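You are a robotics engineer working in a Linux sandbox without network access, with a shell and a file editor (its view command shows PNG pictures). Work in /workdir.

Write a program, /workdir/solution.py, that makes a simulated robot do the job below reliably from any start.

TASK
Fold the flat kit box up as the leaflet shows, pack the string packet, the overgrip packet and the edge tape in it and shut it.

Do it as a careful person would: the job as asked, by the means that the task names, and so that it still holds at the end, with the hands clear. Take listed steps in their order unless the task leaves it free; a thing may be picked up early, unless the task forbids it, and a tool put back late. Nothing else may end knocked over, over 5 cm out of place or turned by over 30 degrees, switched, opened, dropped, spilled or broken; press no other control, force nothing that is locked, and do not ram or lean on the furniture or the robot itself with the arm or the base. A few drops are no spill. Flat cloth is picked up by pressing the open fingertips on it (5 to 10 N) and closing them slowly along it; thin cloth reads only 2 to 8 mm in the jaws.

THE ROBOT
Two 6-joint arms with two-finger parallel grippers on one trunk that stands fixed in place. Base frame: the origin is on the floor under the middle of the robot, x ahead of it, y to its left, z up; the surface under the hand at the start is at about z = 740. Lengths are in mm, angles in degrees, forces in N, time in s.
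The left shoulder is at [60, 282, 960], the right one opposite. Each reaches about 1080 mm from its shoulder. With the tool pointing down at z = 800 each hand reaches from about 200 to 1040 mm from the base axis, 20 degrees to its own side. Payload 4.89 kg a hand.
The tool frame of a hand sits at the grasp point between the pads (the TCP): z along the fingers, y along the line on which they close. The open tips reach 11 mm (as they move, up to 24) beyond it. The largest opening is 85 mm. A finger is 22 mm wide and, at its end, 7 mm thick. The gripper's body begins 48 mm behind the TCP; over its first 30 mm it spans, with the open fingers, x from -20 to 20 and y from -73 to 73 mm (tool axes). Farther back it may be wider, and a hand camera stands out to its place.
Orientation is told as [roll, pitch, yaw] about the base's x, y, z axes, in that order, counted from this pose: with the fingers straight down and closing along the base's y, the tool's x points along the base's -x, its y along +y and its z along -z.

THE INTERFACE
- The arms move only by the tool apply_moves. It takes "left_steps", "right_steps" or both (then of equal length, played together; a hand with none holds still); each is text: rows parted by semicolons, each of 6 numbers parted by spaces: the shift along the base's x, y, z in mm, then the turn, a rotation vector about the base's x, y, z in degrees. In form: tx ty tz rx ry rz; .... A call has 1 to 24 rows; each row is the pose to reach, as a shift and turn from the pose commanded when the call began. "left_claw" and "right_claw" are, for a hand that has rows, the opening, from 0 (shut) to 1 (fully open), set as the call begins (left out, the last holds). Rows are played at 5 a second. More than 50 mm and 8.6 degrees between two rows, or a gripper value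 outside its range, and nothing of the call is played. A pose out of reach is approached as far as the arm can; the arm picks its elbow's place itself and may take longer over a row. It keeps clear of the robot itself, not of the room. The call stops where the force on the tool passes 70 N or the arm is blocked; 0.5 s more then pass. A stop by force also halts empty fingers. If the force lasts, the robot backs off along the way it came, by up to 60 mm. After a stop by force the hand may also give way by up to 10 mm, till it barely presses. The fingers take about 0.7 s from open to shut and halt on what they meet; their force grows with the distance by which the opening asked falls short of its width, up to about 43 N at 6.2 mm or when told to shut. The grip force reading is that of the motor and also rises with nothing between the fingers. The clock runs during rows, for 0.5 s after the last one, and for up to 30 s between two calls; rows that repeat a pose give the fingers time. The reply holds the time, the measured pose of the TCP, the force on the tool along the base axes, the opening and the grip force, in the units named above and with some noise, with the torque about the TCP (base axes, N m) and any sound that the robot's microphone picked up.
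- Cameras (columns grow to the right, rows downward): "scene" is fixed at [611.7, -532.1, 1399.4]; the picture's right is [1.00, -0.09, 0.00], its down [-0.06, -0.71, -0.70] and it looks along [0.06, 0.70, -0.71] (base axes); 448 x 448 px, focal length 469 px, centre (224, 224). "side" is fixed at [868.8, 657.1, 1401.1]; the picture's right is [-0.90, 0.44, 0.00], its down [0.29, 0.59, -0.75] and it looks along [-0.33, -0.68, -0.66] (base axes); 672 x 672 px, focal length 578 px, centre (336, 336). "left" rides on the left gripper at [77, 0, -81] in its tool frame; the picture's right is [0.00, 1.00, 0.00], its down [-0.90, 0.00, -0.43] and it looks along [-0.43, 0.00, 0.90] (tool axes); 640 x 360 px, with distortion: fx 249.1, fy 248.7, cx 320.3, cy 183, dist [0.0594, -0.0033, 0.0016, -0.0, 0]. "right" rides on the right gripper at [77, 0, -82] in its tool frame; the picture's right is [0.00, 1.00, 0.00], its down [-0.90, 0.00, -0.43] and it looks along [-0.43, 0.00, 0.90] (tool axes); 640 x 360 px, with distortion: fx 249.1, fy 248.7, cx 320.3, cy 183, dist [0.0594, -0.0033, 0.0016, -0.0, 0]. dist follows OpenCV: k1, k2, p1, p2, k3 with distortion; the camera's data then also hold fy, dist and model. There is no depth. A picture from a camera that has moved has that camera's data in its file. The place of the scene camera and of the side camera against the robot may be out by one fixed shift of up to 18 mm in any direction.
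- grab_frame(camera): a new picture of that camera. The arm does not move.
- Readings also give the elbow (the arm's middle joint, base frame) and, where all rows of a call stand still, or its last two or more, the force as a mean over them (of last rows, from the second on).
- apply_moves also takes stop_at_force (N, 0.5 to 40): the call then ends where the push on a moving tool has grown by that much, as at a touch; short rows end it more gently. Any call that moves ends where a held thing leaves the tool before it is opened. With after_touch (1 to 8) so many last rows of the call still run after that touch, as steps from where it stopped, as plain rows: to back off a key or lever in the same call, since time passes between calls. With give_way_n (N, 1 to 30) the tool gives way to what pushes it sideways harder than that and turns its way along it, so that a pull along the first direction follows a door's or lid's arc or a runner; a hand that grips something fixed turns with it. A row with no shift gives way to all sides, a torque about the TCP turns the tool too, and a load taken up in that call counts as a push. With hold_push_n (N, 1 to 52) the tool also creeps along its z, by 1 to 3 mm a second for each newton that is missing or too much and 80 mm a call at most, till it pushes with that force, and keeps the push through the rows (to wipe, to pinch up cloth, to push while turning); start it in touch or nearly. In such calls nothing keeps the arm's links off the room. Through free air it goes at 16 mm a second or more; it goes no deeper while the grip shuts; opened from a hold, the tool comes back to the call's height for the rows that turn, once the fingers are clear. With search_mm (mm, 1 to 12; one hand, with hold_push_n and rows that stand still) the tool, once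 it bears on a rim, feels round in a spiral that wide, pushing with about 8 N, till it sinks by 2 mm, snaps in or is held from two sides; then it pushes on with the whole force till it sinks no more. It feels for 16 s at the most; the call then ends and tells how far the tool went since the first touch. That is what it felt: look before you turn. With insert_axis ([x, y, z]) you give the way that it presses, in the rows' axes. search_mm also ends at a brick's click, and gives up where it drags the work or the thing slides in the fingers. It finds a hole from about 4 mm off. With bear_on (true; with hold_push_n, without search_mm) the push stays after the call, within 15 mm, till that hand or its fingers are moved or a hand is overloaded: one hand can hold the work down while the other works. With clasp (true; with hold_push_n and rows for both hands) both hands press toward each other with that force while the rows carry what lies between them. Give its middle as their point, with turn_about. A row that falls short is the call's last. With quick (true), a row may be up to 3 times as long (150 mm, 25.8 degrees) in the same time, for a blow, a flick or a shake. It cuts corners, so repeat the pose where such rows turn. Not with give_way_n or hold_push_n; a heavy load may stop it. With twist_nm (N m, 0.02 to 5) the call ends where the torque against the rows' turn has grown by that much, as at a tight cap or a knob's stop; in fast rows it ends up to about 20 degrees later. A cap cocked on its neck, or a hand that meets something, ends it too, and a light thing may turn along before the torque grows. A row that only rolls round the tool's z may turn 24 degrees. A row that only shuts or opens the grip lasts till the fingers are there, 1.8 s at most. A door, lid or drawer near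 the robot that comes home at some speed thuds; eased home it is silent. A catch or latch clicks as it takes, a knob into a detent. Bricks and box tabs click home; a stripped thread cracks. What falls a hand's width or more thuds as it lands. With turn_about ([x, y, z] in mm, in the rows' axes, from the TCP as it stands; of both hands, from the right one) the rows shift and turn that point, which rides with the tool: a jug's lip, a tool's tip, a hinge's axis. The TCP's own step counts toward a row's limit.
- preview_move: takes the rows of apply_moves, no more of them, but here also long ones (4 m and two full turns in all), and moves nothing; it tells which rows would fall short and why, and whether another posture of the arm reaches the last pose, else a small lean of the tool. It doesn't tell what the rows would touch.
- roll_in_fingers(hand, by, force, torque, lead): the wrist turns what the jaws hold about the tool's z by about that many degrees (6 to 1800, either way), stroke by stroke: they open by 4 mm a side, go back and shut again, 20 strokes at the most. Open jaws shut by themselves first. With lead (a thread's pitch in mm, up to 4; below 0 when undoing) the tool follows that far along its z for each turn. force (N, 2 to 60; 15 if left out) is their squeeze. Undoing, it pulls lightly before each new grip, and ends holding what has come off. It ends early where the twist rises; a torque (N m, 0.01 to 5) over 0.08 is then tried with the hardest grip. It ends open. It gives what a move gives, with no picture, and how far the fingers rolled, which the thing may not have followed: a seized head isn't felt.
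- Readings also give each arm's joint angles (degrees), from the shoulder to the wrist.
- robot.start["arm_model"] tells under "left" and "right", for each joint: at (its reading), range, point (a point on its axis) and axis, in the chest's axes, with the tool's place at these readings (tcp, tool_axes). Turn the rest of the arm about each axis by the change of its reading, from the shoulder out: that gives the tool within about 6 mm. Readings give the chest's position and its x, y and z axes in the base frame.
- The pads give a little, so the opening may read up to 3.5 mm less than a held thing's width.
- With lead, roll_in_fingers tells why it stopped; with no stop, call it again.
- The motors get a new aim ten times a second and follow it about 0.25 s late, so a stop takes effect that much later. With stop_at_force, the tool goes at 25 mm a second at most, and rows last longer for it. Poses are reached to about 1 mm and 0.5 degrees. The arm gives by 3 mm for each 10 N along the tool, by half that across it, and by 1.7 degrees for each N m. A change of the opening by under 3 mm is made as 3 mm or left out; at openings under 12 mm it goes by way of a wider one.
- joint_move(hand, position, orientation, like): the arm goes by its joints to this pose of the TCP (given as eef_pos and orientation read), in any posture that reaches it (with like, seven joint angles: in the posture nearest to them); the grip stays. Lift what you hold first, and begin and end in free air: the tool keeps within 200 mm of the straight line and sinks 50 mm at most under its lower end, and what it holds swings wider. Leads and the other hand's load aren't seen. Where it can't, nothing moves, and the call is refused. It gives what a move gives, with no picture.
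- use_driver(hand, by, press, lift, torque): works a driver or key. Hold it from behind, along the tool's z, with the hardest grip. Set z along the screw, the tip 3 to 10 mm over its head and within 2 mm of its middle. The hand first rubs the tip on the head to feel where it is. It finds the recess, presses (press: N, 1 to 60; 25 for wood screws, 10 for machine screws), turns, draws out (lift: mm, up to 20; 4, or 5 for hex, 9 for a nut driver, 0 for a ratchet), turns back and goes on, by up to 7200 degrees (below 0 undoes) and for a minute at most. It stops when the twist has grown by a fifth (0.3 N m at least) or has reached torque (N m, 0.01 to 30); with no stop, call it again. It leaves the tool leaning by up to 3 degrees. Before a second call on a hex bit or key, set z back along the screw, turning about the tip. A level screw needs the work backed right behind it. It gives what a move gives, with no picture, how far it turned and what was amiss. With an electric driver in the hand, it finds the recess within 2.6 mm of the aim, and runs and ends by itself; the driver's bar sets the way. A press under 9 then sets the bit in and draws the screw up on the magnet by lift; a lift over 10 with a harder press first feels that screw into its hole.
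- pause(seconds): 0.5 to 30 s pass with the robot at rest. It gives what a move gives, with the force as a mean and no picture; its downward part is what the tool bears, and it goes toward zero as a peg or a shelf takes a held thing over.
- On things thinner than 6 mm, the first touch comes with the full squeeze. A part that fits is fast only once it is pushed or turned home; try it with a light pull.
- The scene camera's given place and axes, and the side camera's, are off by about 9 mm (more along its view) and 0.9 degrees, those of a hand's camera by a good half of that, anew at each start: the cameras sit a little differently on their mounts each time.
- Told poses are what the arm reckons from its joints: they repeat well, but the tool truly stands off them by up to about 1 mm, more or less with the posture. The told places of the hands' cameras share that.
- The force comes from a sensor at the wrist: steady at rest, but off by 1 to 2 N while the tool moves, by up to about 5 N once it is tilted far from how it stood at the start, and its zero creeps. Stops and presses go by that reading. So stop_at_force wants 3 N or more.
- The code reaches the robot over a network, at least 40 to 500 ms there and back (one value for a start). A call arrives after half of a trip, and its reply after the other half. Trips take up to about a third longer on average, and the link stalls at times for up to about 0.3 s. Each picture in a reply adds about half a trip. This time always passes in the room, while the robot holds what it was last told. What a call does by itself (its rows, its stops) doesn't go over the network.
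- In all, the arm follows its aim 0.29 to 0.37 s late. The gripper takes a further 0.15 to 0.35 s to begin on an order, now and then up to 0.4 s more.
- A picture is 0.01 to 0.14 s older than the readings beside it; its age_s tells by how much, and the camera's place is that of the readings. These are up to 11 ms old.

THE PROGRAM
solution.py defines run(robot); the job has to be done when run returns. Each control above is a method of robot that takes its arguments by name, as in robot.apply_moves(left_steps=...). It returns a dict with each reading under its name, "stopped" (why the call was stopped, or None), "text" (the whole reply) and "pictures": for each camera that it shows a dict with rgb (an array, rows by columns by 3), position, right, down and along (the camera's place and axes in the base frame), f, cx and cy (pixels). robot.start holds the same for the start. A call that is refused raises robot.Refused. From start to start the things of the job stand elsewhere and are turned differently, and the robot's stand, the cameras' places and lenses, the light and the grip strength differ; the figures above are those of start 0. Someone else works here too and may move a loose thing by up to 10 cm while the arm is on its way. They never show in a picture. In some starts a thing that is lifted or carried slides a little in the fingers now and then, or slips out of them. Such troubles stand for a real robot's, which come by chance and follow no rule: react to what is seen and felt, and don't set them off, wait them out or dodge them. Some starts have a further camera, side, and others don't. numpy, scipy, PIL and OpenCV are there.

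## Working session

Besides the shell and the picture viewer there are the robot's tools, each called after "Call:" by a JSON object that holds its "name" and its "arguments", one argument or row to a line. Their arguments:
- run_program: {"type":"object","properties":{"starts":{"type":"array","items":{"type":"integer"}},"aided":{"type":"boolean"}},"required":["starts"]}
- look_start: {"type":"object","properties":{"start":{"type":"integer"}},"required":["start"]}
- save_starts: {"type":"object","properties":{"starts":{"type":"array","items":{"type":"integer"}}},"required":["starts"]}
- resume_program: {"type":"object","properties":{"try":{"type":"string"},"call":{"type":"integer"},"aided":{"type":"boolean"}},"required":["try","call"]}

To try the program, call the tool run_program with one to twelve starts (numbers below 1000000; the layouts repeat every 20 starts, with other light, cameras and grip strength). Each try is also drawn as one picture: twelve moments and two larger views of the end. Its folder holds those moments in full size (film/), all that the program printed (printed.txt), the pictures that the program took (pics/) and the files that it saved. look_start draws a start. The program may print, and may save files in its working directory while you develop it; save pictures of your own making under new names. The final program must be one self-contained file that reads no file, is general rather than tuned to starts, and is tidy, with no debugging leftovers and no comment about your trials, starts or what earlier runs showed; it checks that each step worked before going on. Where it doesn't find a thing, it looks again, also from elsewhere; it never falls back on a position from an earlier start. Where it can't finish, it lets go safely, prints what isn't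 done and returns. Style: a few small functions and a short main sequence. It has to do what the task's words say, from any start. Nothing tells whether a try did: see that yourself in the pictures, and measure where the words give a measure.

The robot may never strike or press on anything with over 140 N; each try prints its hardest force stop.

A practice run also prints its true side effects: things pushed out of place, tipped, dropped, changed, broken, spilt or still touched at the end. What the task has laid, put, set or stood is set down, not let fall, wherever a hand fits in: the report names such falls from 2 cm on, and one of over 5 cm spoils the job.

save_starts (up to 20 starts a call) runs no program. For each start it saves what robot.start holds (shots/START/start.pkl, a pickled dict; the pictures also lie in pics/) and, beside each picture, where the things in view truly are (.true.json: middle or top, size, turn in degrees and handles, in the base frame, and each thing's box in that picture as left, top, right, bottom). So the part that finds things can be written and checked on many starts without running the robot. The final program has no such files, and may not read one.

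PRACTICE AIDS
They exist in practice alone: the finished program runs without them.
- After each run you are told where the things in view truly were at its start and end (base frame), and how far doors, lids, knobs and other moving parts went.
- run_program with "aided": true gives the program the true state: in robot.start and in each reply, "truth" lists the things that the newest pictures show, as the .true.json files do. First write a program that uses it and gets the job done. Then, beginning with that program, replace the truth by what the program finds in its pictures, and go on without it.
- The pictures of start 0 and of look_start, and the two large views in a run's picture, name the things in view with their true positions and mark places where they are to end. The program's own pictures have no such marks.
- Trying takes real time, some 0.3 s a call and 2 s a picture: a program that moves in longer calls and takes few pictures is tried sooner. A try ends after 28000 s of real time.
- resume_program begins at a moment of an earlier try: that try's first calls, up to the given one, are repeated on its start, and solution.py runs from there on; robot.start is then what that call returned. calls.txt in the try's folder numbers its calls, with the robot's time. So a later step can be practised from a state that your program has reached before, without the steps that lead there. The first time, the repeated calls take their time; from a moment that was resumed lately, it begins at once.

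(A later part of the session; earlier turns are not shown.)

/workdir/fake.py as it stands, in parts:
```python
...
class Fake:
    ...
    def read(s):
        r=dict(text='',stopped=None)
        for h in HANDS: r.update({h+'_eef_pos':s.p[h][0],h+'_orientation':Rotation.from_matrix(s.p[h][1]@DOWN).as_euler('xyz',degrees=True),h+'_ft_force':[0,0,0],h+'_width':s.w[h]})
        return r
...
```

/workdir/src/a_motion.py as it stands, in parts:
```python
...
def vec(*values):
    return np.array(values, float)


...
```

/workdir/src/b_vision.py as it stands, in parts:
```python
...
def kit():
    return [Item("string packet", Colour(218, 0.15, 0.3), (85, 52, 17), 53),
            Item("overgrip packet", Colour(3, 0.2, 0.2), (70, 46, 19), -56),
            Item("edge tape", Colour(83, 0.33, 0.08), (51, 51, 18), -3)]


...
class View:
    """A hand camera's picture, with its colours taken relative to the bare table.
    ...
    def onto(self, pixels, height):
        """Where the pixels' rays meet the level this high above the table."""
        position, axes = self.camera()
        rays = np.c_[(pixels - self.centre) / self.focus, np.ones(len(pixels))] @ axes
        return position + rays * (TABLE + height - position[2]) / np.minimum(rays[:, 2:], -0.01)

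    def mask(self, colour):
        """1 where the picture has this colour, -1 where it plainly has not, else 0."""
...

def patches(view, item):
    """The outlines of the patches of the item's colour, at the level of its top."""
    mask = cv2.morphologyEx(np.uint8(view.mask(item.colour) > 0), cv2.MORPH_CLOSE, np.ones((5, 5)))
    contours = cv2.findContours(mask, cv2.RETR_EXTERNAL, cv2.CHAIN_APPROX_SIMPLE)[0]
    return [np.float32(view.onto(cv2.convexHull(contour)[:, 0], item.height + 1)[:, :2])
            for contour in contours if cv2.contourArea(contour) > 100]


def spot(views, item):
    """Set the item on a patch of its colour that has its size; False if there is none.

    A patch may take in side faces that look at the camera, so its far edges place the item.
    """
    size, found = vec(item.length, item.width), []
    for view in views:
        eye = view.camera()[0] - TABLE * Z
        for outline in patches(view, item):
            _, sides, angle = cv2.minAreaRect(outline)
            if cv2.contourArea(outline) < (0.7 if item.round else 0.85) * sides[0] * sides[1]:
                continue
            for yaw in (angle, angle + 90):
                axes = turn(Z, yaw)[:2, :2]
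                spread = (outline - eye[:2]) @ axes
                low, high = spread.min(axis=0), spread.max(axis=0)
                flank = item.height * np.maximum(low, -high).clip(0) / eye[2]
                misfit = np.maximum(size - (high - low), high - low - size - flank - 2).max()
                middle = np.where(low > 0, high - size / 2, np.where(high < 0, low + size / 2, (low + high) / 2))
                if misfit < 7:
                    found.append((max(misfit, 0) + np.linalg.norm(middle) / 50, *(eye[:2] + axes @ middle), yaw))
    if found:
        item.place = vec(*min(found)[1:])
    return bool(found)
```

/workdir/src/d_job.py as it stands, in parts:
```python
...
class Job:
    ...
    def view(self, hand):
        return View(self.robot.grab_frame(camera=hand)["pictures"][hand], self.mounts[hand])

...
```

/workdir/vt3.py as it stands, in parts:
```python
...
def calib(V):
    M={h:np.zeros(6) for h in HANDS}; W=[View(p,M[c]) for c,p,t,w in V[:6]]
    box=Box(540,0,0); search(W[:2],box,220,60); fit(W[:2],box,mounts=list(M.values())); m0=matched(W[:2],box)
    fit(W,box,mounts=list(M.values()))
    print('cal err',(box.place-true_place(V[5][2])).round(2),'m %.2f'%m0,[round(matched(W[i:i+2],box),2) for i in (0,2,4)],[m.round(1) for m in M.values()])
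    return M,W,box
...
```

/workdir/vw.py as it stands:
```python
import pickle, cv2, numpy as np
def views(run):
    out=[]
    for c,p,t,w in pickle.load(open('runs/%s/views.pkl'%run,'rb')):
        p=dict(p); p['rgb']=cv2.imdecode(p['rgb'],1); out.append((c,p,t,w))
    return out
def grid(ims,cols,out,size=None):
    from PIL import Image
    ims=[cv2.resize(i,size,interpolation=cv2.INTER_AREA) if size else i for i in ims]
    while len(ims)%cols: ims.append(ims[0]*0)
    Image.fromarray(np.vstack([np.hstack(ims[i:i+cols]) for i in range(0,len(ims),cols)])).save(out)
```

```bash
cd /workdir && cat vt5.py && cat fake.py && cat vt3.py && cat mk2 && ls runs | tail -20
```

```text
from vt3 import *
for run in sys.argv[1:]:
    V=views(run); M,W,box=calib(V)
    for it in kit():
        out=[]
        for i,(c,p,T,w) in enumerate(V):
            if i<34 or it.name not in T: continue
            t=T[it.name]; ok=spot([View(p,M[c])],it); z=t['centre'][2]
            if z>760 or not(ok or z>750 or 'take' in w): continue
            out.append('%d%s%s%s'%(i,w[0],'B' if z>750 else '','(%.0f,%.0f,%.0f)'%(*(box.axes[:2,:2].T@(it.place[:2]-t['centre'][:2])),0 if it.round else (it.place[2]-t['yaw'])%180-90) if ok else '-'))
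        print('  ',it.name[:3],' '.join(out))
import sys,json,time,kin
exec(''.join(open('src/%s.py'%f).read() for f in ('a_motion','b_vision','c_steps','d_job')))
class Fake:
    class Refused(Exception): pass
    def __init__(s,n):
        s.box=Box(*kin.LAY[n]); s.items=kit(); s.held={}; s.worst={}
        T={t['name']:t for c in('scene','right','left') for t in (lambda j:j if isinstance(j,list) else j['things'])(json.load(open('shots/%d/pics/000_%s.true.json'%(n,c))))}
        for it,d in zip(s.items,((0,270),(0,-270),(110,-270))):
            it.place=vec(*T[it.name]['centre'][:2],T[it.name]['yaw']+90) if it.name in T else s.box.place+[*d,0]
        s.p={h:(vec(560,SIGN[h]*220,1010),DOWN) for h in HANDS}; s.w={h:85. for h in HANDS}; s.start=s.read(); s.t=0
    def read(s):
        r=dict(text='',stopped=None)
        for h in HANDS: r.update({h+'_eef_pos':s.p[h][0],h+'_orientation':Rotation.from_matrix(s.p[h][1]@DOWN).as_euler('xyz',degrees=True),h+'_ft_force':[0,0,0],h+'_width':s.w[h]})
        return r
    def apply_moves(s,**k):
        R={h:np.array([[float(x) for x in r.split()] for r in k[h+'_steps'].split(';')]) for h in HANDS if h+'_steps' in k}; p0=dict(s.p)
        for h in R:
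            if h+'_claw' in k:
                w=k[h+'_claw']*85; s.held.pop(h,None)
                for it in s.items:
                    if np.linalg.norm(it.origin-s.p[h][0])<36 and w<it.width: w=it.width-1; s.held[h]=(it,it.place-s.flat(h))
                s.w[h]=w
        f=sys._getframe(1); nm=[]
        while f: nm.append(f.f_code.co_name); f=f.f_back
        nm=next(n for n in nm if n not in('move','go','shift','travel','look','release'))
        for i in range(len(next(iter(R.values())))):
            for h in R: s.p[h]=(p0[h][0]+R[h][i,:3],turn(R[h][i,3:],1)@p0[h][1])
            c,hh,K=kin.clearance(s.p,s.w); e=s.worst.setdefault(nm,[999,999,999,0])
            e[:]=min(e[0],c[0]),min(e[1],hh),min(e[2],*[q['reach'] for q in K.values()]),max(e[3],*[abs(q['j7']) for q in K.values()])
        for h,(it,d) in s.held.items(): it.place=s.flat(h)+d
        return s.read()
    def flat(s,h): return vec(*s.p[h][0][:2],Rotation.from_matrix(s.p[h][1]@DOWN).as_euler('xyz',degrees=True)[2])
    def grab_frame(s,camera):
        p,T=s.p[camera]; c,si=np.cos(np.radians(25.5)),np.sin(np.radians(25.5))
        pic=dict(position=p+T@[77,0,-81],right=T@Y,down=T@[-c,0,-si],along=T@[-si,0,c],f=249.,fy=249.,cx=320.,cy=180.,dist=[0]*5,rgb=np.full((360,640,3),(200,190,175),'uint8'))
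        v=View(pic,vec(2,-4,3,.3,.2,-.3)); im=pic['rgb']
        for t,col in zip([s.box]+s.items,((190,155,112),(25,80,160),(190,55,50),(215,180,50))):
            for c in t.solids(): cv2.fillConvexPoly(im,cv2.convexHull((v.project(t.world(c))*16).round().astype('int32')),col,shift=4)
        return dict(pictures={camera:pic})
_plan=plan
def plan(box):
    out=[]
    for st in _plan(box):
        if st.action is not pack:
            def act(job,h,st=st):
                F.box.angles.update(st.goal)
                if st.action is draw_nearer: st.action(job,h); F.box.place[:2]-=42*F.box.axes[:2,0]
            st=st._replace(action=act)
        out.append(st)
    return out
for n in map(int,sys.argv[1:]):
    F=Fake(n); t=time.time(); run(F); print(n,'%.0fs'%(time.time()-t),{k:np.round(v).astype(int).tolist() for k,v in F.worst.items()},[F.box.local(i.origin)[:2].round().tolist() for i in F.items])
from vw import *
import time,sys
exec(''.join(open('src/%s.py'%f).read() for f in ('a_motion','b_vision','c_steps','d_job')))
def true_place(T):
    b=T['flat kit box']; yaw=b['yaw']+90
    ax=[np.degrees(np.arctan2(*T[k]['axis'][1::-1]))+d for k,d in(('back wall',90),('front wall',-90),('left side',0)) if k in T and abs(T[k]['t']-b['t'])<0.01]
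    return vec(*b['centre'][:2],np.mean(ax+[yaw]))
TN={'left wing':'left lid wing','right wing':'right lid wing','flap':'lid flap'}
def calib(V):
    M={h:np.zeros(6) for h in HANDS}; W=[View(p,M[c]) for c,p,t,w in V[:6]]
    box=Box(540,0,0); search(W[:2],box,220,60); fit(W[:2],box,mounts=list(M.values())); m0=matched(W[:2],box)
    fit(W,box,mounts=list(M.values()))
    print('cal err',(box.place-true_place(V[5][2])).round(2),'m %.2f'%m0,[round(matched(W[i:i+2],box),2) for i in (0,2,4)],[m.round(1) for m in M.values()])
    return M,W,box
def overlay(v,*things):
    im=cv2.resize(v.rgb.astype('uint8'),None,fx=2,fy=2,interpolation=cv2.INTER_CUBIC)
    for thing in things:
        w,n=silhouette(v,thing)
        for p in w@v.project(thing.world(np.vstack(thing.solids()))): cv2.circle(im,tuple(((p*2+.5)*8).astype(int).tolist()),10,(0,255,0),-1,cv2.LINE_AA,3)
    return im
if __name__=='__main__':
  for run in sys.argv[1:]:
    V=views(run); M,W,box=calib(V); P=plan(box); G=[s.goal for s in P[:11]+P[-1:]]
    S=[v for v in V[6:] if 'survey' in v[3]]
    for k,(a,b) in enumerate(zip(S[::2],S[1::2])):
        t=time.time(); W=[View(p,M[c]) for c,p,_,_ in (a,b)]; T=b[2]
        if k==5: box.place[:2]-=45*box.axes[:2,0]
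        box.angles.update(G[k]); cr=list(G[k])
        fit(W,box); gauge(W,box,G[k]); fit(W,box,cr)
        d=box.place-true_place(T); m=matched(W,box); p=box.place.copy(); ms=[]
        for dd in ((30,0,0),(0,30,0)): box.place=p+np.array([*(box.axes@dd)[:2],0]); fit(W,box); ms.append('%.2f(%.0f)'%(matched(W,box),np.linalg.norm(box.place-p)))
        box.place=p
        print(k,'err',(box.axes[:2,:2].T@d[:2]).round(1),d[2].round(2),'m %.2f'%m,[round(matched([w],box),2) for w in W],ms,'t%.1f'%(time.time()-t),' '.join('%s %.0f/%.0f'%(c,box.angles[c],T.get(TN.get(c,c),{'now':-99})['now']) for c in cr))
    for it in kit():
        for i,(c,p,T,w) in enumerate(V):
            if i>7 and i not in (34,35,36,37): continue
            W=[View(p,M[c])]
            if spot(W,it): t=T[it.name]; print('  ',it.name,i,(it.place[:2]-t['centre'][:2]).round(1),'%.1f'%((it.place[2]-t['yaw'])%180-90),'m %.2f'%matched(W,it))
#!/bin/bash
cd /workdir; cat "$@" > solution.py; python3 -c "import ast;ast.parse(open('solution.py').read())"
020_start0
021_start0
022_start0
023_start0
024_start0
025_start0
026_start0
027_start0
028_start0
029_start0
030_start10
030_start13
030_start6
031_start13
032_start22
032_start26
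032_start28
032_start33
032_start34
032_start35
```

```bash
cd /workdir && python3 - <<'E'
import re
s=open('src/b_vision.py').read()
s=s.replace("""    mask = cv2.morphologyEx(np.uint8(view.mask(item.colour) > 0), cv2.MORPH_CLOSE, np.ones((5, 5)))
""","""    mask = cv2.erode(cv2.dilate(np.uint8(view.mask(item.colour) > 0), np.ones((3, 3)), iterations=2), np.ones((3, 3)), iterations=2)
""") if False else s
s=s.replace("item.height + 1)[:, :2])","item.height + 3)[:, :2])")
open('src/b_vision.py','w').write(s)
E
timeout 550 python3 vt5.py 032_start26 032_start33 032_start34 032_start35 032_start22 032_start28
```

```text
cal err [-0.91  0.23 -0.06] m 0.93 [0.93, 0.63, 0.99] [array([-4.4,  5.5,  3.9, -0. ,  0.6,  0. ]), array([ 0.4,  8.6, -8.8, -0.1, -0.4,  0.2])]
   str 39f(0,-0,-0) 41t(-2,1,-1) 43sB(-0,1,0) 44sB(-2,2,1) 45tB- 46bB(-1,0,0) 47sB(-1,-0,0) 48sB(-1,4,1) 49tB(2,1,0) 50sB(-0,-1,0) 51sB(-1,3,1) 52tB(1,1,0) 53sB(-0,-1,0) 54sB(-1,3,1) 55tB(2,1,0) 56sB(-1,-1,0) 57sB(-1,5,0)
   ove 34s(-287,-42,-77) 40f(3,0,-1) 41t- 45t(1,1,0) 47sB(-1,1,-0) 48sB(-1,1,-0) 49tB(2,1,-1) 50sB(-1,0,-1) 51sB(-1,1,-0) 52tB(1,1,-0) 53sB(-2,0,-1) 54sB(-1,-0,-0) 55tB(2,1,-0) 56sB(-2,0,-0) 57sB(-1,1,-0)
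   edg 34s(2,24,0) 37s(2,20,0) 40f(-1,2,0) 41t- 43s(2,18,0) 45t(-2,4,0) 47s(2,17,0) 49t- 50s(2,19,0) 52t- 53s(3,19,0) 55t- 56s(3,19,0)
cal err [-1.06  0.19  0.14] m 0.93 [0.93, 0.62, 0.99] [array([ 0.7,  0.1, 11.9,  0.2, -0.4,  0.1]), array([-2.8, 11.1,  7.8, -0.1,  0.2,  0.3])]
   str 35s(-2,-9,-1) 36t(-0,-1,-1) 38sB(-1,0,0) 39sB(-2,2,1) 40tB- 41sB(-0,-0,-0) 42sB(-1,3,1) 43tB- 44bB(-0,-0,-1) 45sB(0,-1,-0) 46sB(-1,2,-0) 47tB- 48bB(-0,-0,1) 49sB(-0,-3,-0) 50sB(-1,2,0) 51bB(-0,-2,-0) 52sB- 53sB-
   ove 34s(1,9,1) 36t- 38s(1,9,1) 40t(0,1,0) 41s(0,6,-0) 43t(-1,1,0) 45sB(-2,-4,-1) 46sB(-0,1,-1) 47tB- 48bB- 49sB(-1,-5,-0) 50sB(-0,-0,0) 51bB(-2,-5,-1) 52sB- 53sB-
   edg 34s(-4,16,0) 36t- 38s(-5,15,0) 40t(-5,-0,0) 41s(-6,16,0) 43t(-5,2,0) 44b(-3,15,0) 45s(-4,15,0) 47t(-1,-1,0) 49sB(-0,-1,0) 50sB(-1,2,0) 51bB(-1,-1,0) 52sB- 53sB-
cal err [-1.69  0.82 -0.44] m 0.74 [0.74, 0.62, 0.99] [array([-0.1,  4.8,  7.7,  0. , -0.1, -0.3]), array([ 3.9,  4.5,  2.9, -0.4,  0.2, -0.1])]
   str 35s(-0,-7,-0) 36t(-2,-0,-1) 38sB(-1,1,-0) 39sB(-1,5,-0) 40tB(-1,-1,-1) 41sB(-1,1,0) 42sB(-1,4,0) 43tB(-1,-0,-0) 44sB(-1,1,0) 45sB(-1,5,-0) 46tB(-1,-0,-0) 47sB(-0,1,0) 48sB(0,4,0)
   ove 34s(-3,9,-0) 36t- 38s(-2,9,-0) 40t- 41s(-3,10,1) 43t- 44s(-2,9,-0) 46t- 47s(-3,10,-1)
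   edg 36t- 40t(-26,33,0) 43t- 46t-
cal err [0.14 0.39 0.39] m 0.68 [0.67, 0.64, 0.94] [array([-4.6,  2.3,  3.5, -0.1, -0.1,  0.6]), array([ 1.9,  2.4,  0.7, -0.4, -0.2,  0.5])]
   str 35s(-2,-11,1) 38s(-2,-11,1) 39t(-1,-1,1) 41sB(-1,0,1) 42sB(-1,2,1) 43tB- 44bB(-1,-2,1) 45sB(-1,-1,0) 46sB(-0,4,1) 47fB(2,-0,1) 48fB- 49tB- 50sB(-0,-1,1) 51sB(-0,2,1) 52fB(2,0,1) 53fB- 54tB- 55bB(-0,1,1) 56sB(-1,-1,1) 57sB(0,2,1) 58bB(-1,2,1) 59sB- 60sB-
   ove 34s(-1,9,-0) 37s(-1,8,0) 39t- 41s(-1,10,-1) 43t(-1,1,1) 45sB(-0,-2,-1) 46sB(-1,0,1) 47fB- 48fB(-1,-1,-0) 49tB- 50sB(-2,-1,1) 51sB(-1,1,-1) 52fB- 53fB(-0,-1,-0) 54tB(1,1,1) 55bB- 56sB(-1,-2,1) 57sB(-1,1,-1) 58bB(-1,1,0) 59sB- 60sB-
   edg 39t- 43t(-5,-0,0) 48f(-2,1,0) 49t(-0,-0,0) 53f(-0,0,0) 54t(0,1,0) 56sB(-1,2,0) 57sB(-1,1,0) 58bB(-1,2,0) 59sB- 60sB-
cal err [-0.75  0.31  0.45] m 0.93 [0.93, 0.63, 0.99] [array([-6. ,  3.3,  1.8, -0. ,  0.2,  0.3]), array([ 4.9,  5. , -0.3, -1.2, -0.2,  0.6])]
   str 35s(-2,-8,-0) 36t(-2,-1,-0) 38sB(-1,-0,1) 39sB(-3,2,0) 40tB- 41sB(-2,0,1) 42sB(-1,2,2) 43tB- 44bB(-1,-0,1) 45sB(-1,1,1) 46sB(-2,2,2) 47tB(2,1,1) 48sB(-1,1,1) 49sB(-1,2,2) 50tB(2,1,1) 51sB(-1,0,1) 52sB(-1,2,2)
   ove 34s(-1,10,-3) 36t- 38s(-0,11,-3) 40t(1,2,1) 41s(1,9,0) 43t(1,2,1) 45sB(-2,-1,-0) 46sB(-1,2,-1) 47tB(2,1,-0) 48sB(-2,-2,0) 49sB(-1,-0,0) 50tB(2,1,0) 51sB(-2,-2,0) 52sB(-1,0,0)
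   edg 36t- 40t(-5,3,0) 43t(-5,6,0) 47t- 50t-
cal err [-1.    0.66  0.23] m 0.92 [0.92, 0.64, 0.99] [array([-2.3,  5.4,  6.8, -0.1,  0. ,  0. ]), array([-1. , -1.7, -2.8,  0.3,  0.1, -0.1])]
   str 35s(-1,-8,0) 36t(0,-1,-0) 38sB(-2,-2,-1) 39sB(-3,4,-1) 40tB- 41bB(-2,-1,-1) 42sB(-2,-2,-1) 43sB(-3,4,-1) 44tB(0,-0,-0) 45sB(-2,-2,-0) 46sB(-3,3,-0) 47tB(0,-0,-0) 48sB(-2,-2,-1) 49sB(-4,3,-0) 50tB(1,-0,-0) 51sB(-2,-1,-0) 52sB(-3,3,-1)
   ove 36t- 40t(-1,0,0) 42sB(-3,-0,0) 43sB(-2,1,1) 44tB(1,0,0) 45sB(-3,-1,0) 46sB(-1,1,1) 47tB(2,1,1) 48sB(-3,-1,0) 49sB(-2,1,0) 50tB(1,1,0) 51sB(-3,-0,1) 52sB(-2,1,0)
   edg 36t- 40t(-5,1,0) 44t- 47t- 50t-
```

```bash
cd /workdir && cat vw.py && python3 - <<'E'
from vt3 import *
V=views('032_start26'); M,W,box=calib(V)
ims=[]
for i in (34,35):
    c,p,T,w=V[i]; v=View(p,M[c]); it=kit()[1]
    im=v.rgb.astype('uint8').copy(); m=v.mask(it.colour)>0
    im2=im.copy(); im2[m]=(0,255,0)
    ims+= [im,im2]
V=views('032_start34'); M,W,box=calib(V)
c,p,T,w=V[40]; v=View(p,M[c]); it=kit()[2]
im=v.rgb.astype('uint8').copy(); m=v.mask(it.colour)>0
im2=im.copy(); im2[m]=(0,255,0); ims+=[im,im2]
from PIL import Image
Image.fromarray(np.vstack([np.hstack(ims[i:i+2]) for i in (0,2,4)])).save('pics/tmp.png')
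E
```

```text
import pickle, cv2, numpy as np
def views(run):
    out=[]
    for c,p,t,w in pickle.load(open('runs/%s/views.pkl'%run,'rb')):
        p=dict(p); p['rgb']=cv2.imdecode(p['rgb'],1); out.append((c,p,t,w))
    return out
def grid(ims,cols,out,size=None):
    from PIL import Image
    ims=[cv2.resize(i,size,interpolation=cv2.INTER_AREA) if size else i for i in ims]
    while len(ims)%cols: ims.append(ims[0]*0)
    Image.fromarray(np.vstack([np.hstack(ims[i:i+cols]) for i in range(0,len(ims),cols)])).save(out)
cal err [-0.91  0.23 -0.06] m 0.93 [0.93, 0.63, 0.99] [array([-4.4,  5.5,  3.9, -0. ,  0.6,  0. ]), array([ 0.4,  8.6, -8.8, -0.1, -0.4,  0.2])]
cal err [-1.69  0.82 -0.44] m 0.74 [0.74, 0.62, 0.99] [array([-0.1,  4.8,  7.7,  0. , -0.1, -0.3]), array([ 3.9,  4.5,  2.9, -0.4,  0.2, -0.1])]
```

View /workdir/pics/tmp.png

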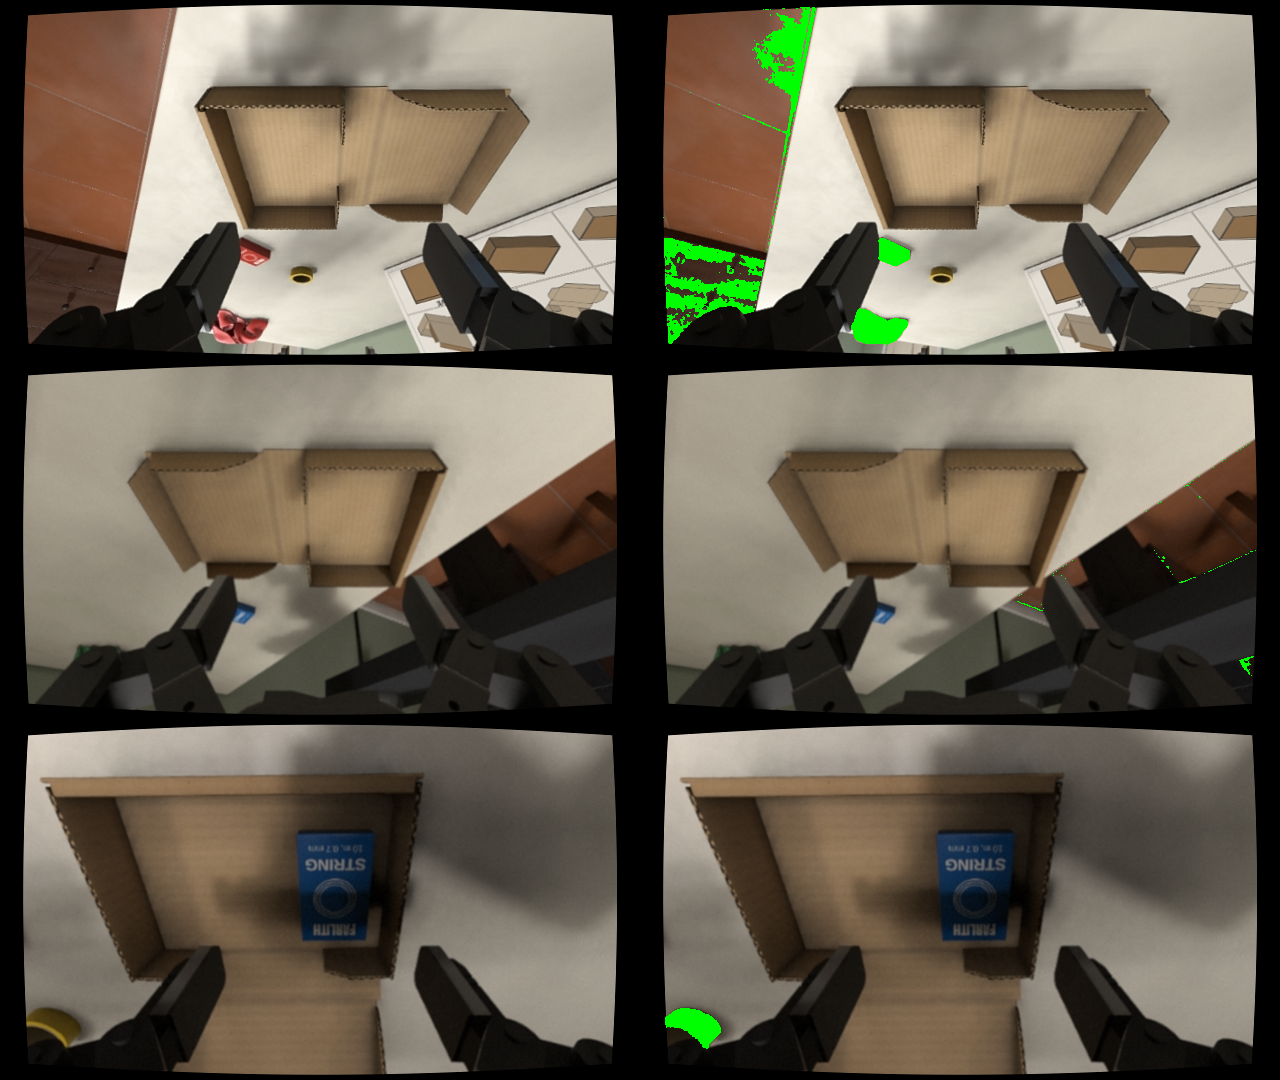

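```bash
cd /workdir && python3 - <<'E'
s=open('src/b_vision.py').read()
old=s[s.index('def patches'):s.index('    size, found = vec(item.length')]
new='''def patches(view, colour, level):
    """The outlines of the solid patches of a colour, taken to lie this high above the table."""
    mask = cv2.morphologyEx(np.uint8(view.mask(colour) > 0), cv2.MORPH_CLOSE, np.ones((5, 5)))
    for contour in cv2.findContours(mask, cv2.RETR_EXTERNAL, cv2.CHAIN_APPROX_SIMPLE)[0]:
        hull = cv2.convexHull(contour)
        if cv2.contourArea(contour) > max(100, 0.75 * cv2.contourArea(hull)):
            yield np.float32(view.onto(hull[:, 0], level)[:, :2])


def spot(views, item, floor=0):
    """Set the item on a patch of its colour that has its size; False if there is none.

    A patch may take in side faces that look at the camera, so its far edges place the item.
    """
'''
s=s.replace(old,new).replace("patches(view, item):","patches(view, item.colour, floor + item.height):")
open('src/b_vision.py','w').write(s)
s=open('vt5.py').read()
s=s.replace("ok=spot([View(p,M[c])],it); z=t['centre'][2]","z=t['centre'][2]; ok=spot([View(p,M[c])],it,3*(z>750 and 'survey' in w))")
open('vt5.py','w').write(s)
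E
timeout 550 python3 vt5.py 032_start26 032_start33 032_start34 032_start35 032_start22 032_start28 | grep -v cal
```

```text
   str 39f(1,0,-0) 41t(-0,-0,-1) 43sB(-0,1,0) 44sB(-2,2,1) 45tB- 46bB(-1,-2,0) 47sB(-1,-0,0) 48sB(-1,4,1) 49tB(4,3,0) 50sB(-0,-1,0) 51sB(-1,3,1) 52tB(3,3,0) 53sB(-0,-1,0) 54sB(-1,3,1) 55tB(4,3,0) 56sB(-1,-1,0) 57sB(-1,5,0)
   ove 34s(-293,-48,-77) 40f(3,0,-1) 41t- 45t(2,-1,0) 47sB(-1,1,-0) 48sB(-1,1,-0) 49tB(4,0,-1) 50sB(-1,0,-1) 51sB(-1,1,-0) 52tB(3,1,-0) 53sB(-2,0,-1) 54sB(-1,-0,-0) 55tB(3,0,-0) 56sB(-2,0,-0) 57sB(-1,1,-0)
   edg 34s(1,16,0) 37s(1,12,0) 40f(0,1,0) 41t- 43s(1,11,0) 45t(1,2,0) 47s(1,10,0) 49t- 50s(1,12,0) 52t- 53s(2,12,0) 55t- 56s(2,11,0)
   str 35s(-2,-3,-1) 36t(2,-0,-1) 38sB(-1,0,0) 39sB(-2,2,1) 40tB- 41sB(-0,-0,-0) 42sB(-1,3,1) 43tB- 44bB(-1,-3,-1) 45sB(0,-1,-0) 46sB(-1,2,-0) 47tB- 48bB(-1,-3,1) 49sB(-0,-3,-0) 50sB(-1,2,0) 51bB(-1,-4,-0) 52sB- 53sB-
   ove 34s(-0,2,1) 36t- 38s(-0,2,1) 40t(2,1,0) 41s(-1,-0,-0) 43t(1,1,0) 45sB(-2,-4,-1) 46sB(-0,1,-1) 47tB- 48bB- 49sB(-1,-5,-0) 50sB(-0,-0,0) 51bB(-3,-9,-1) 52sB- 53sB-
   edg 34s(-2,9,0) 36t- 38s(-3,9,0) 40t(-0,1,0) 41s(-4,10,0) 43t(-0,2,0) 44b(-2,8,0) 45s(-2,9,0) 47t(-1,0,0) 49sB(-0,-1,0) 50sB(-1,2,0) 51bB(-1,-4,0) 52sB- 53sB-
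   str 35s(-0,-1,-0) 36t(-0,-0,-1) 38sB(-1,1,-0) 39sB(-1,5,-0) 40tB(1,-1,-1) 41sB(-1,1,0) 42sB(-1,4,0) 43tB(2,-0,-0) 44sB(-1,1,0) 45sB(-1,5,-0) 46tB(1,-0,-0) 47sB(-0,1,0) 48sB(0,4,0)
   ove 34s(-3,2,-0) 36t- 38s(-2,2,-0) 40t- 41s(-3,3,1) 43t- 44s(-3,2,-0) 46t- 47s(-3,4,-1)
   edg 36t- 40t(-22,28,0) 43t- 46t-
   str 35s(-2,-4,1) 38s(-2,-5,1) 39t(1,-2,1) 41sB(-1,0,1) 42sB(-1,2,1) 43tB- 44bB(-2,-4,1) 45sB(-1,-1,0) 46sB(-0,4,1) 47fB(3,-2,1) 48fB- 49tB- 50sB(-0,-1,1) 51sB(-0,2,1) 52fB(3,-2,1) 53fB- 54tB- 55bB(-1,-2,1) 56sB(-1,-1,1) 57sB(0,2,1) 58bB(-2,6,1) 59sB- 60sB-
   ove 34s(-0,2,-0) 37s(-0,2,0) 39t- 41s(-0,3,-1) 43t(1,2,1) 45sB(-0,-2,-1) 46sB(-1,0,1) 47fB- 48fB(-2,1,-0) 49tB- 50sB(-2,-1,1) 51sB(-1,1,-1) 52fB- 53fB(-1,2,-0) 54tB(-3,5,1) 55bB- 56sB(-1,-2,1) 57sB(-1,1,-1) 58bB(-2,4,0) 59sB- 60sB-
   edg 39t- 43t(-1,1,0) 48f(0,1,0) 49t(-0,2,0) 53f(1,1,0) 54t(0,2,0) 56sB(-1,2,0) 57sB(-1,1,0) 58bB(-2,5,0) 59sB- 60sB-
   str 35s(-4,-2,-0) 36t(-0,-0,-0) 38sB(-1,-0,1) 39sB(-3,2,0) 40tB- 41sB(-2,0,1) 42sB(-1,2,2) 43tB- 44bB(-2,-3,1) 45sB(-1,1,1) 46sB(-2,2,2) 47tB(4,3,1) 48sB(-1,1,1) 49sB(-1,2,2) 50tB(4,3,1) 51sB(-1,0,1) 52sB(-1,2,2)
   ove 34s(-1,4,-3) 36t- 38s(-0,4,-3) 40t(3,2,1) 41s(0,4,0) 43t(3,2,1) 45sB(-2,-1,-0) 46sB(-1,2,-1) 47tB(4,1,-0) 48sB(-2,-2,0) 49sB(-1,-0,0) 50tB(4,1,0) 51sB(-2,-2,0) 52sB(-1,0,0)
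   edg 36t- 40t(-1,3,0) 43t(0,5,0) 47t- 50t-
   str 35s(-3,-1,0) 36t(1,1,-0) 38sB(-2,-2,-1) 39sB(-3,4,-1) 40tB- 41bB(-3,-3,-1) 42sB(-2,-2,-1) 43sB(-3,4,-1) 44tB(3,2,-0) 45sB(-2,-2,-0) 46sB(-3,3,-0) 47tB(3,2,-0) 48sB(-2,-2,-1) 49sB(-4,3,-0) 50tB(3,2,-0) 51sB(-2,-1,-0) 52sB(-3,3,-1)
   ove 36t- 40t(1,1,0) 42sB(-3,-0,0) 43sB(-2,1,1) 44tB(3,-0,0) 45sB(-3,-1,0) 46sB(-1,1,1) 47tB(4,0,1) 48sB(-3,-1,0) 49sB(-2,1,0) 50tB(3,0,0) 51sB(-3,-0,1) 52sB(-2,1,0)
   edg 36t- 40t(-1,2,0) 44t- 47t- 50t-
```

```bash
cd /workdir && ./sec 032_start35 "shut" 190; ./sec 032_start33 "shut" 190; ./sec 032_start35 "fold_flap" 170 | tail -8;  ./sec 032_start35 "raise_back" 170 | tail -12
```

```text
===== shut_lid right
hold t677 l(-74.9 60.3 110.1) F(2.0 -0.8 0.6) w0 | 
hold t678 l(-75.8 59.5 53.3) F(1.7 -0.2 0.8) w0 | 
touch_down t680 l(-75.6 59.5 44.8) F(1.4 -1.2 1.5) w0 | 
hold t682 l(-74.4 59.6 43.5) F(-3.1 4.6 31.1) w0 | 
hold t684 l(-74.4 59.6 43.5) F(-1.0 1.2 29.0) w0 | 
shut_lid t686 r(199.2 -40.1 195.8) F(0.4 -0.3 -0.1) w60 | 
shut_lid t689 r(211.8 -39.6 77.4) F(-0.2 -0.8 0.6) w60 | 
shut_lid t692 r(54.0 -39.9 163.3) F(1.2 -1.1 -0.3) w60 | LID=7
shut_lid t697 r(-13.9 -50.1 92.8) F(-0.7 -1.6 2.6) w61 | LID=53 FL=103
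shut_lid t699 r(-19.5 -50.0 77.8) F(-0.3 -0.4 1.7) w61 | LID=64
shut_lid t700 r(-22.2 -49.8 66.8) F(-0.0 -0.3 1.1) w61 | LID=72
shut_lid t701 r(-23.3 -49.8 58.9) F(-1.6 1.2 3.0) w61 | LID=79 FL=101
shut_lid t702 r(-26.0 -49.8 54.0) F(-0.1 -1.5 2.6) w61 | LID=84 FL=93
shut_lid t705 r(-34.9 -49.9 52.3) F(0.4 -0.9 0.0) w60 | LID=86
shut_lid t705 r(-34.9 -49.9 52.3) F(0.4 -0.9 0.0) w60 | 
shut_lid t706 r(-41.9 -49.8 49.7) F(2.0 0.1 2.7) w61 | LID=89 FL=92
shut_lid t707 r(-43.2 -49.5 45.9) F(2.4 -0.2 3.3) w61 | LID=91 FL=89
lift t709 r(-44.2 -49.6 63.4) F(0.6 -1.1 -0.1) w60 | LID=89
lift t710 r(-44.5 -50.0 118.6) F(0.9 -0.6 -0.5) w60 | 
lift t712 l(-76.1 60.9 51.4) F(0.7 -0.2 -0.7) w0 | 
lift t713 l(-75.8 60.9 106.6) F(1.2 0.6 0.3) w0 | 
survey t716 l(50.2 109.6 190.1) F(0.7 -1.7 -0.5) w85 r(49.9 -110.9 190.6) F(-1.0 -0.3 0.4) w85 | RBE=89 BW=87
SURVEY t716 [414.1 -48.7 -10.1] err [-0.8 -0.8] 0.5 m 0.99 BW=87/87 LID=88/88 FL=88/90 LW=93/94 RW=92/94
PRINT The box is folded, packed and shut.
===== shut_lid left
hold t746 r(-74.6 -60.0 110.0) F(-0.2 -0.4 -1.4) w0 | 
hold t749 r(-74.5 -59.9 53.2) F(-0.5 -0.3 -0.6) w0 | 
touch_down t751 r(-74.3 -60.0 45.6) F(-0.4 0.1 0.4) w0 | 
hold t753 r(-73.5 -60.0 44.2) F(-4.4 -3.7 30.0) w0 | 
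hold t755 r(-73.4 -59.9 44.3) F(-1.6 -0.9 29.5) w0 | 
shut_lid t758 l(199.6 39.8 196.0) F(-0.4 -0.5 -0.1) w60 | 
shut_lid t760 l(210.7 40.7 76.8) F(-0.6 -0.6 0.2) w60 | 
shut_lid t764 l(53.0 40.7 163.2) F(1.1 -0.1 -0.5) w60 | LID=6
shut_lid t769 l(-15.2 50.7 93.7) F(-1.1 -1.0 1.2) w61 | LID=52 FL=100
shut_lid t772 l(-19.9 50.3 77.9) F(-1.2 -0.3 2.1) w61 | LID=65
shut_lid t774 l(-22.5 50.2 65.4) F(-0.4 -0.7 2.1) w61 | LID=74
shut_lid t775 l(-23.8 50.3 57.1) F(-2.4 0.2 3.9) w61 | LID=80
shut_lid t777 l(-25.8 50.1 53.6) F(-0.0 -0.4 3.4) w61 | LID=84 FL=92
shut_lid t778 l(-35.4 50.2 51.3) F(0.9 -0.4 1.5) w61 | LID=87 FL=94
shut_lid t780 l(-41.5 50.1 49.0) F(1.4 -0.1 2.9) w61 | LID=89 FL=91
shut_lid t781 l(-43.3 50.2 44.5) F(1.5 -0.5 3.2) w61 | LID=92 FL=88
lift t783 l(-43.8 50.2 62.6) F(-1.0 -0.4 -0.6) w60 | 
lift t784 l(-43.5 50.0 118.0) F(-0.2 -0.3 -1.1) w60 | 
lift t786 r(-75.9 -60.9 50.3) F(-0.3 -0.1 -1.5) w0 | 
lift t788 r(-76.0 -60.9 104.5) F(-0.3 -1.0 -1.3) w0 | 
survey t793 l(49.9 109.9 190.2) F(-0.2 -0.4 -0.4) w85 r(50.0 -110.2 190.0) F(-0.7 -0.2 -1.0) w85 | BW=87
SURVEY t793 [592.4  53.    0.9] err [-0.6 -1. ] 0.1 m 0.99 BW=84/87 LID=94/92 FL=88/87 LW=88/95 RW=90/95
PRINT The box is folded, packed and shut.
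swing t486 r(247.6 -52.1 4.1) F(0.5 -0.7 0.1) w65 | 
swing t490 r(186.4 -51.5 22.1) F(3.0 0.2 3.8) w66 | FL=139
swing t493 r(234.2 -51.8 78.3) F(0.3 -0.8 -0.1) w65 | FL=72
lift t498 l(162.2 29.0 25.3) F(0.5 -1.1 -0.3) w51 | 
lift t498 l(162.2 29.0 25.3) F(0.5 -1.1 -0.3) w51 | 
lift t499 l(162.2 29.2 80.2) F(0.2 -1.1 -1.3) w51 | 
survey t502 l(50.3 110.2 189.9) F(0.5 -1.6 -0.3) w85 r(49.1 -110.4 190.5) F(-0.7 -0.8 1.0) w85 | 
SURVEY t502 [413.2 -50.5 -10. ] err [-0.9  0.4] 0.3 m 0.99 FL=71/72
raise_back t514 r(239.6 -24.7 79.5) F(0.1 -0.4 0.1) w45 | WT=80 IW=99
raise_back t516 r(240.9 -25.3 9.9) F(0.6 -1.1 0.3) w45 | 
raise_back t518 r(240.2 -25.5 7.8) F(-0.1 -0.6 2.4) w3 | FL=90
raise_back t526 r(60.6 -24.8 177.9) F(2.5 3.1 0.3) w3 | BW=84 LID=10 FL=31
raise_back t529 r(176.6 -25.5 137.9) F(-0.1 -0.8 0.1) w3 | WT=82 IW=97 BW=48 LID=3 FL=66
raise_back t532 r(197.3 -25.0 119.2) F(2.4 -0.1 1.9) w3 | BW=40 LID=1 FL=73 box(415.0 -51.0 -10.3)
raise_back t535 r(194.1 -25.3 124.0) F(0.2 -0.3 0.0) w66 | IW=96 BW=35 FL=71
raise_back t536 r(193.6 -25.4 193.9) F(0.6 -0.5 -0.1) w66 | WT=83
lift t538 l(-15.2 34.7 18.7) F(0.9 -1.4 -0.7) w40 | 
lift t539 l(-15.2 34.6 74.1) F(0.7 -1.2 0.0) w40 | 
survey t541 l(49.8 109.9 190.5) F(0.2 -1.4 -0.3) w85 r(50.3 -109.5 190.3) F(-0.7 -0.6 1.2) w85 | 
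SURVEY t541 [413.6 -50.   -9.7] err [-0.6  0.9] 0.6 m 0.85 BW=36/34
```

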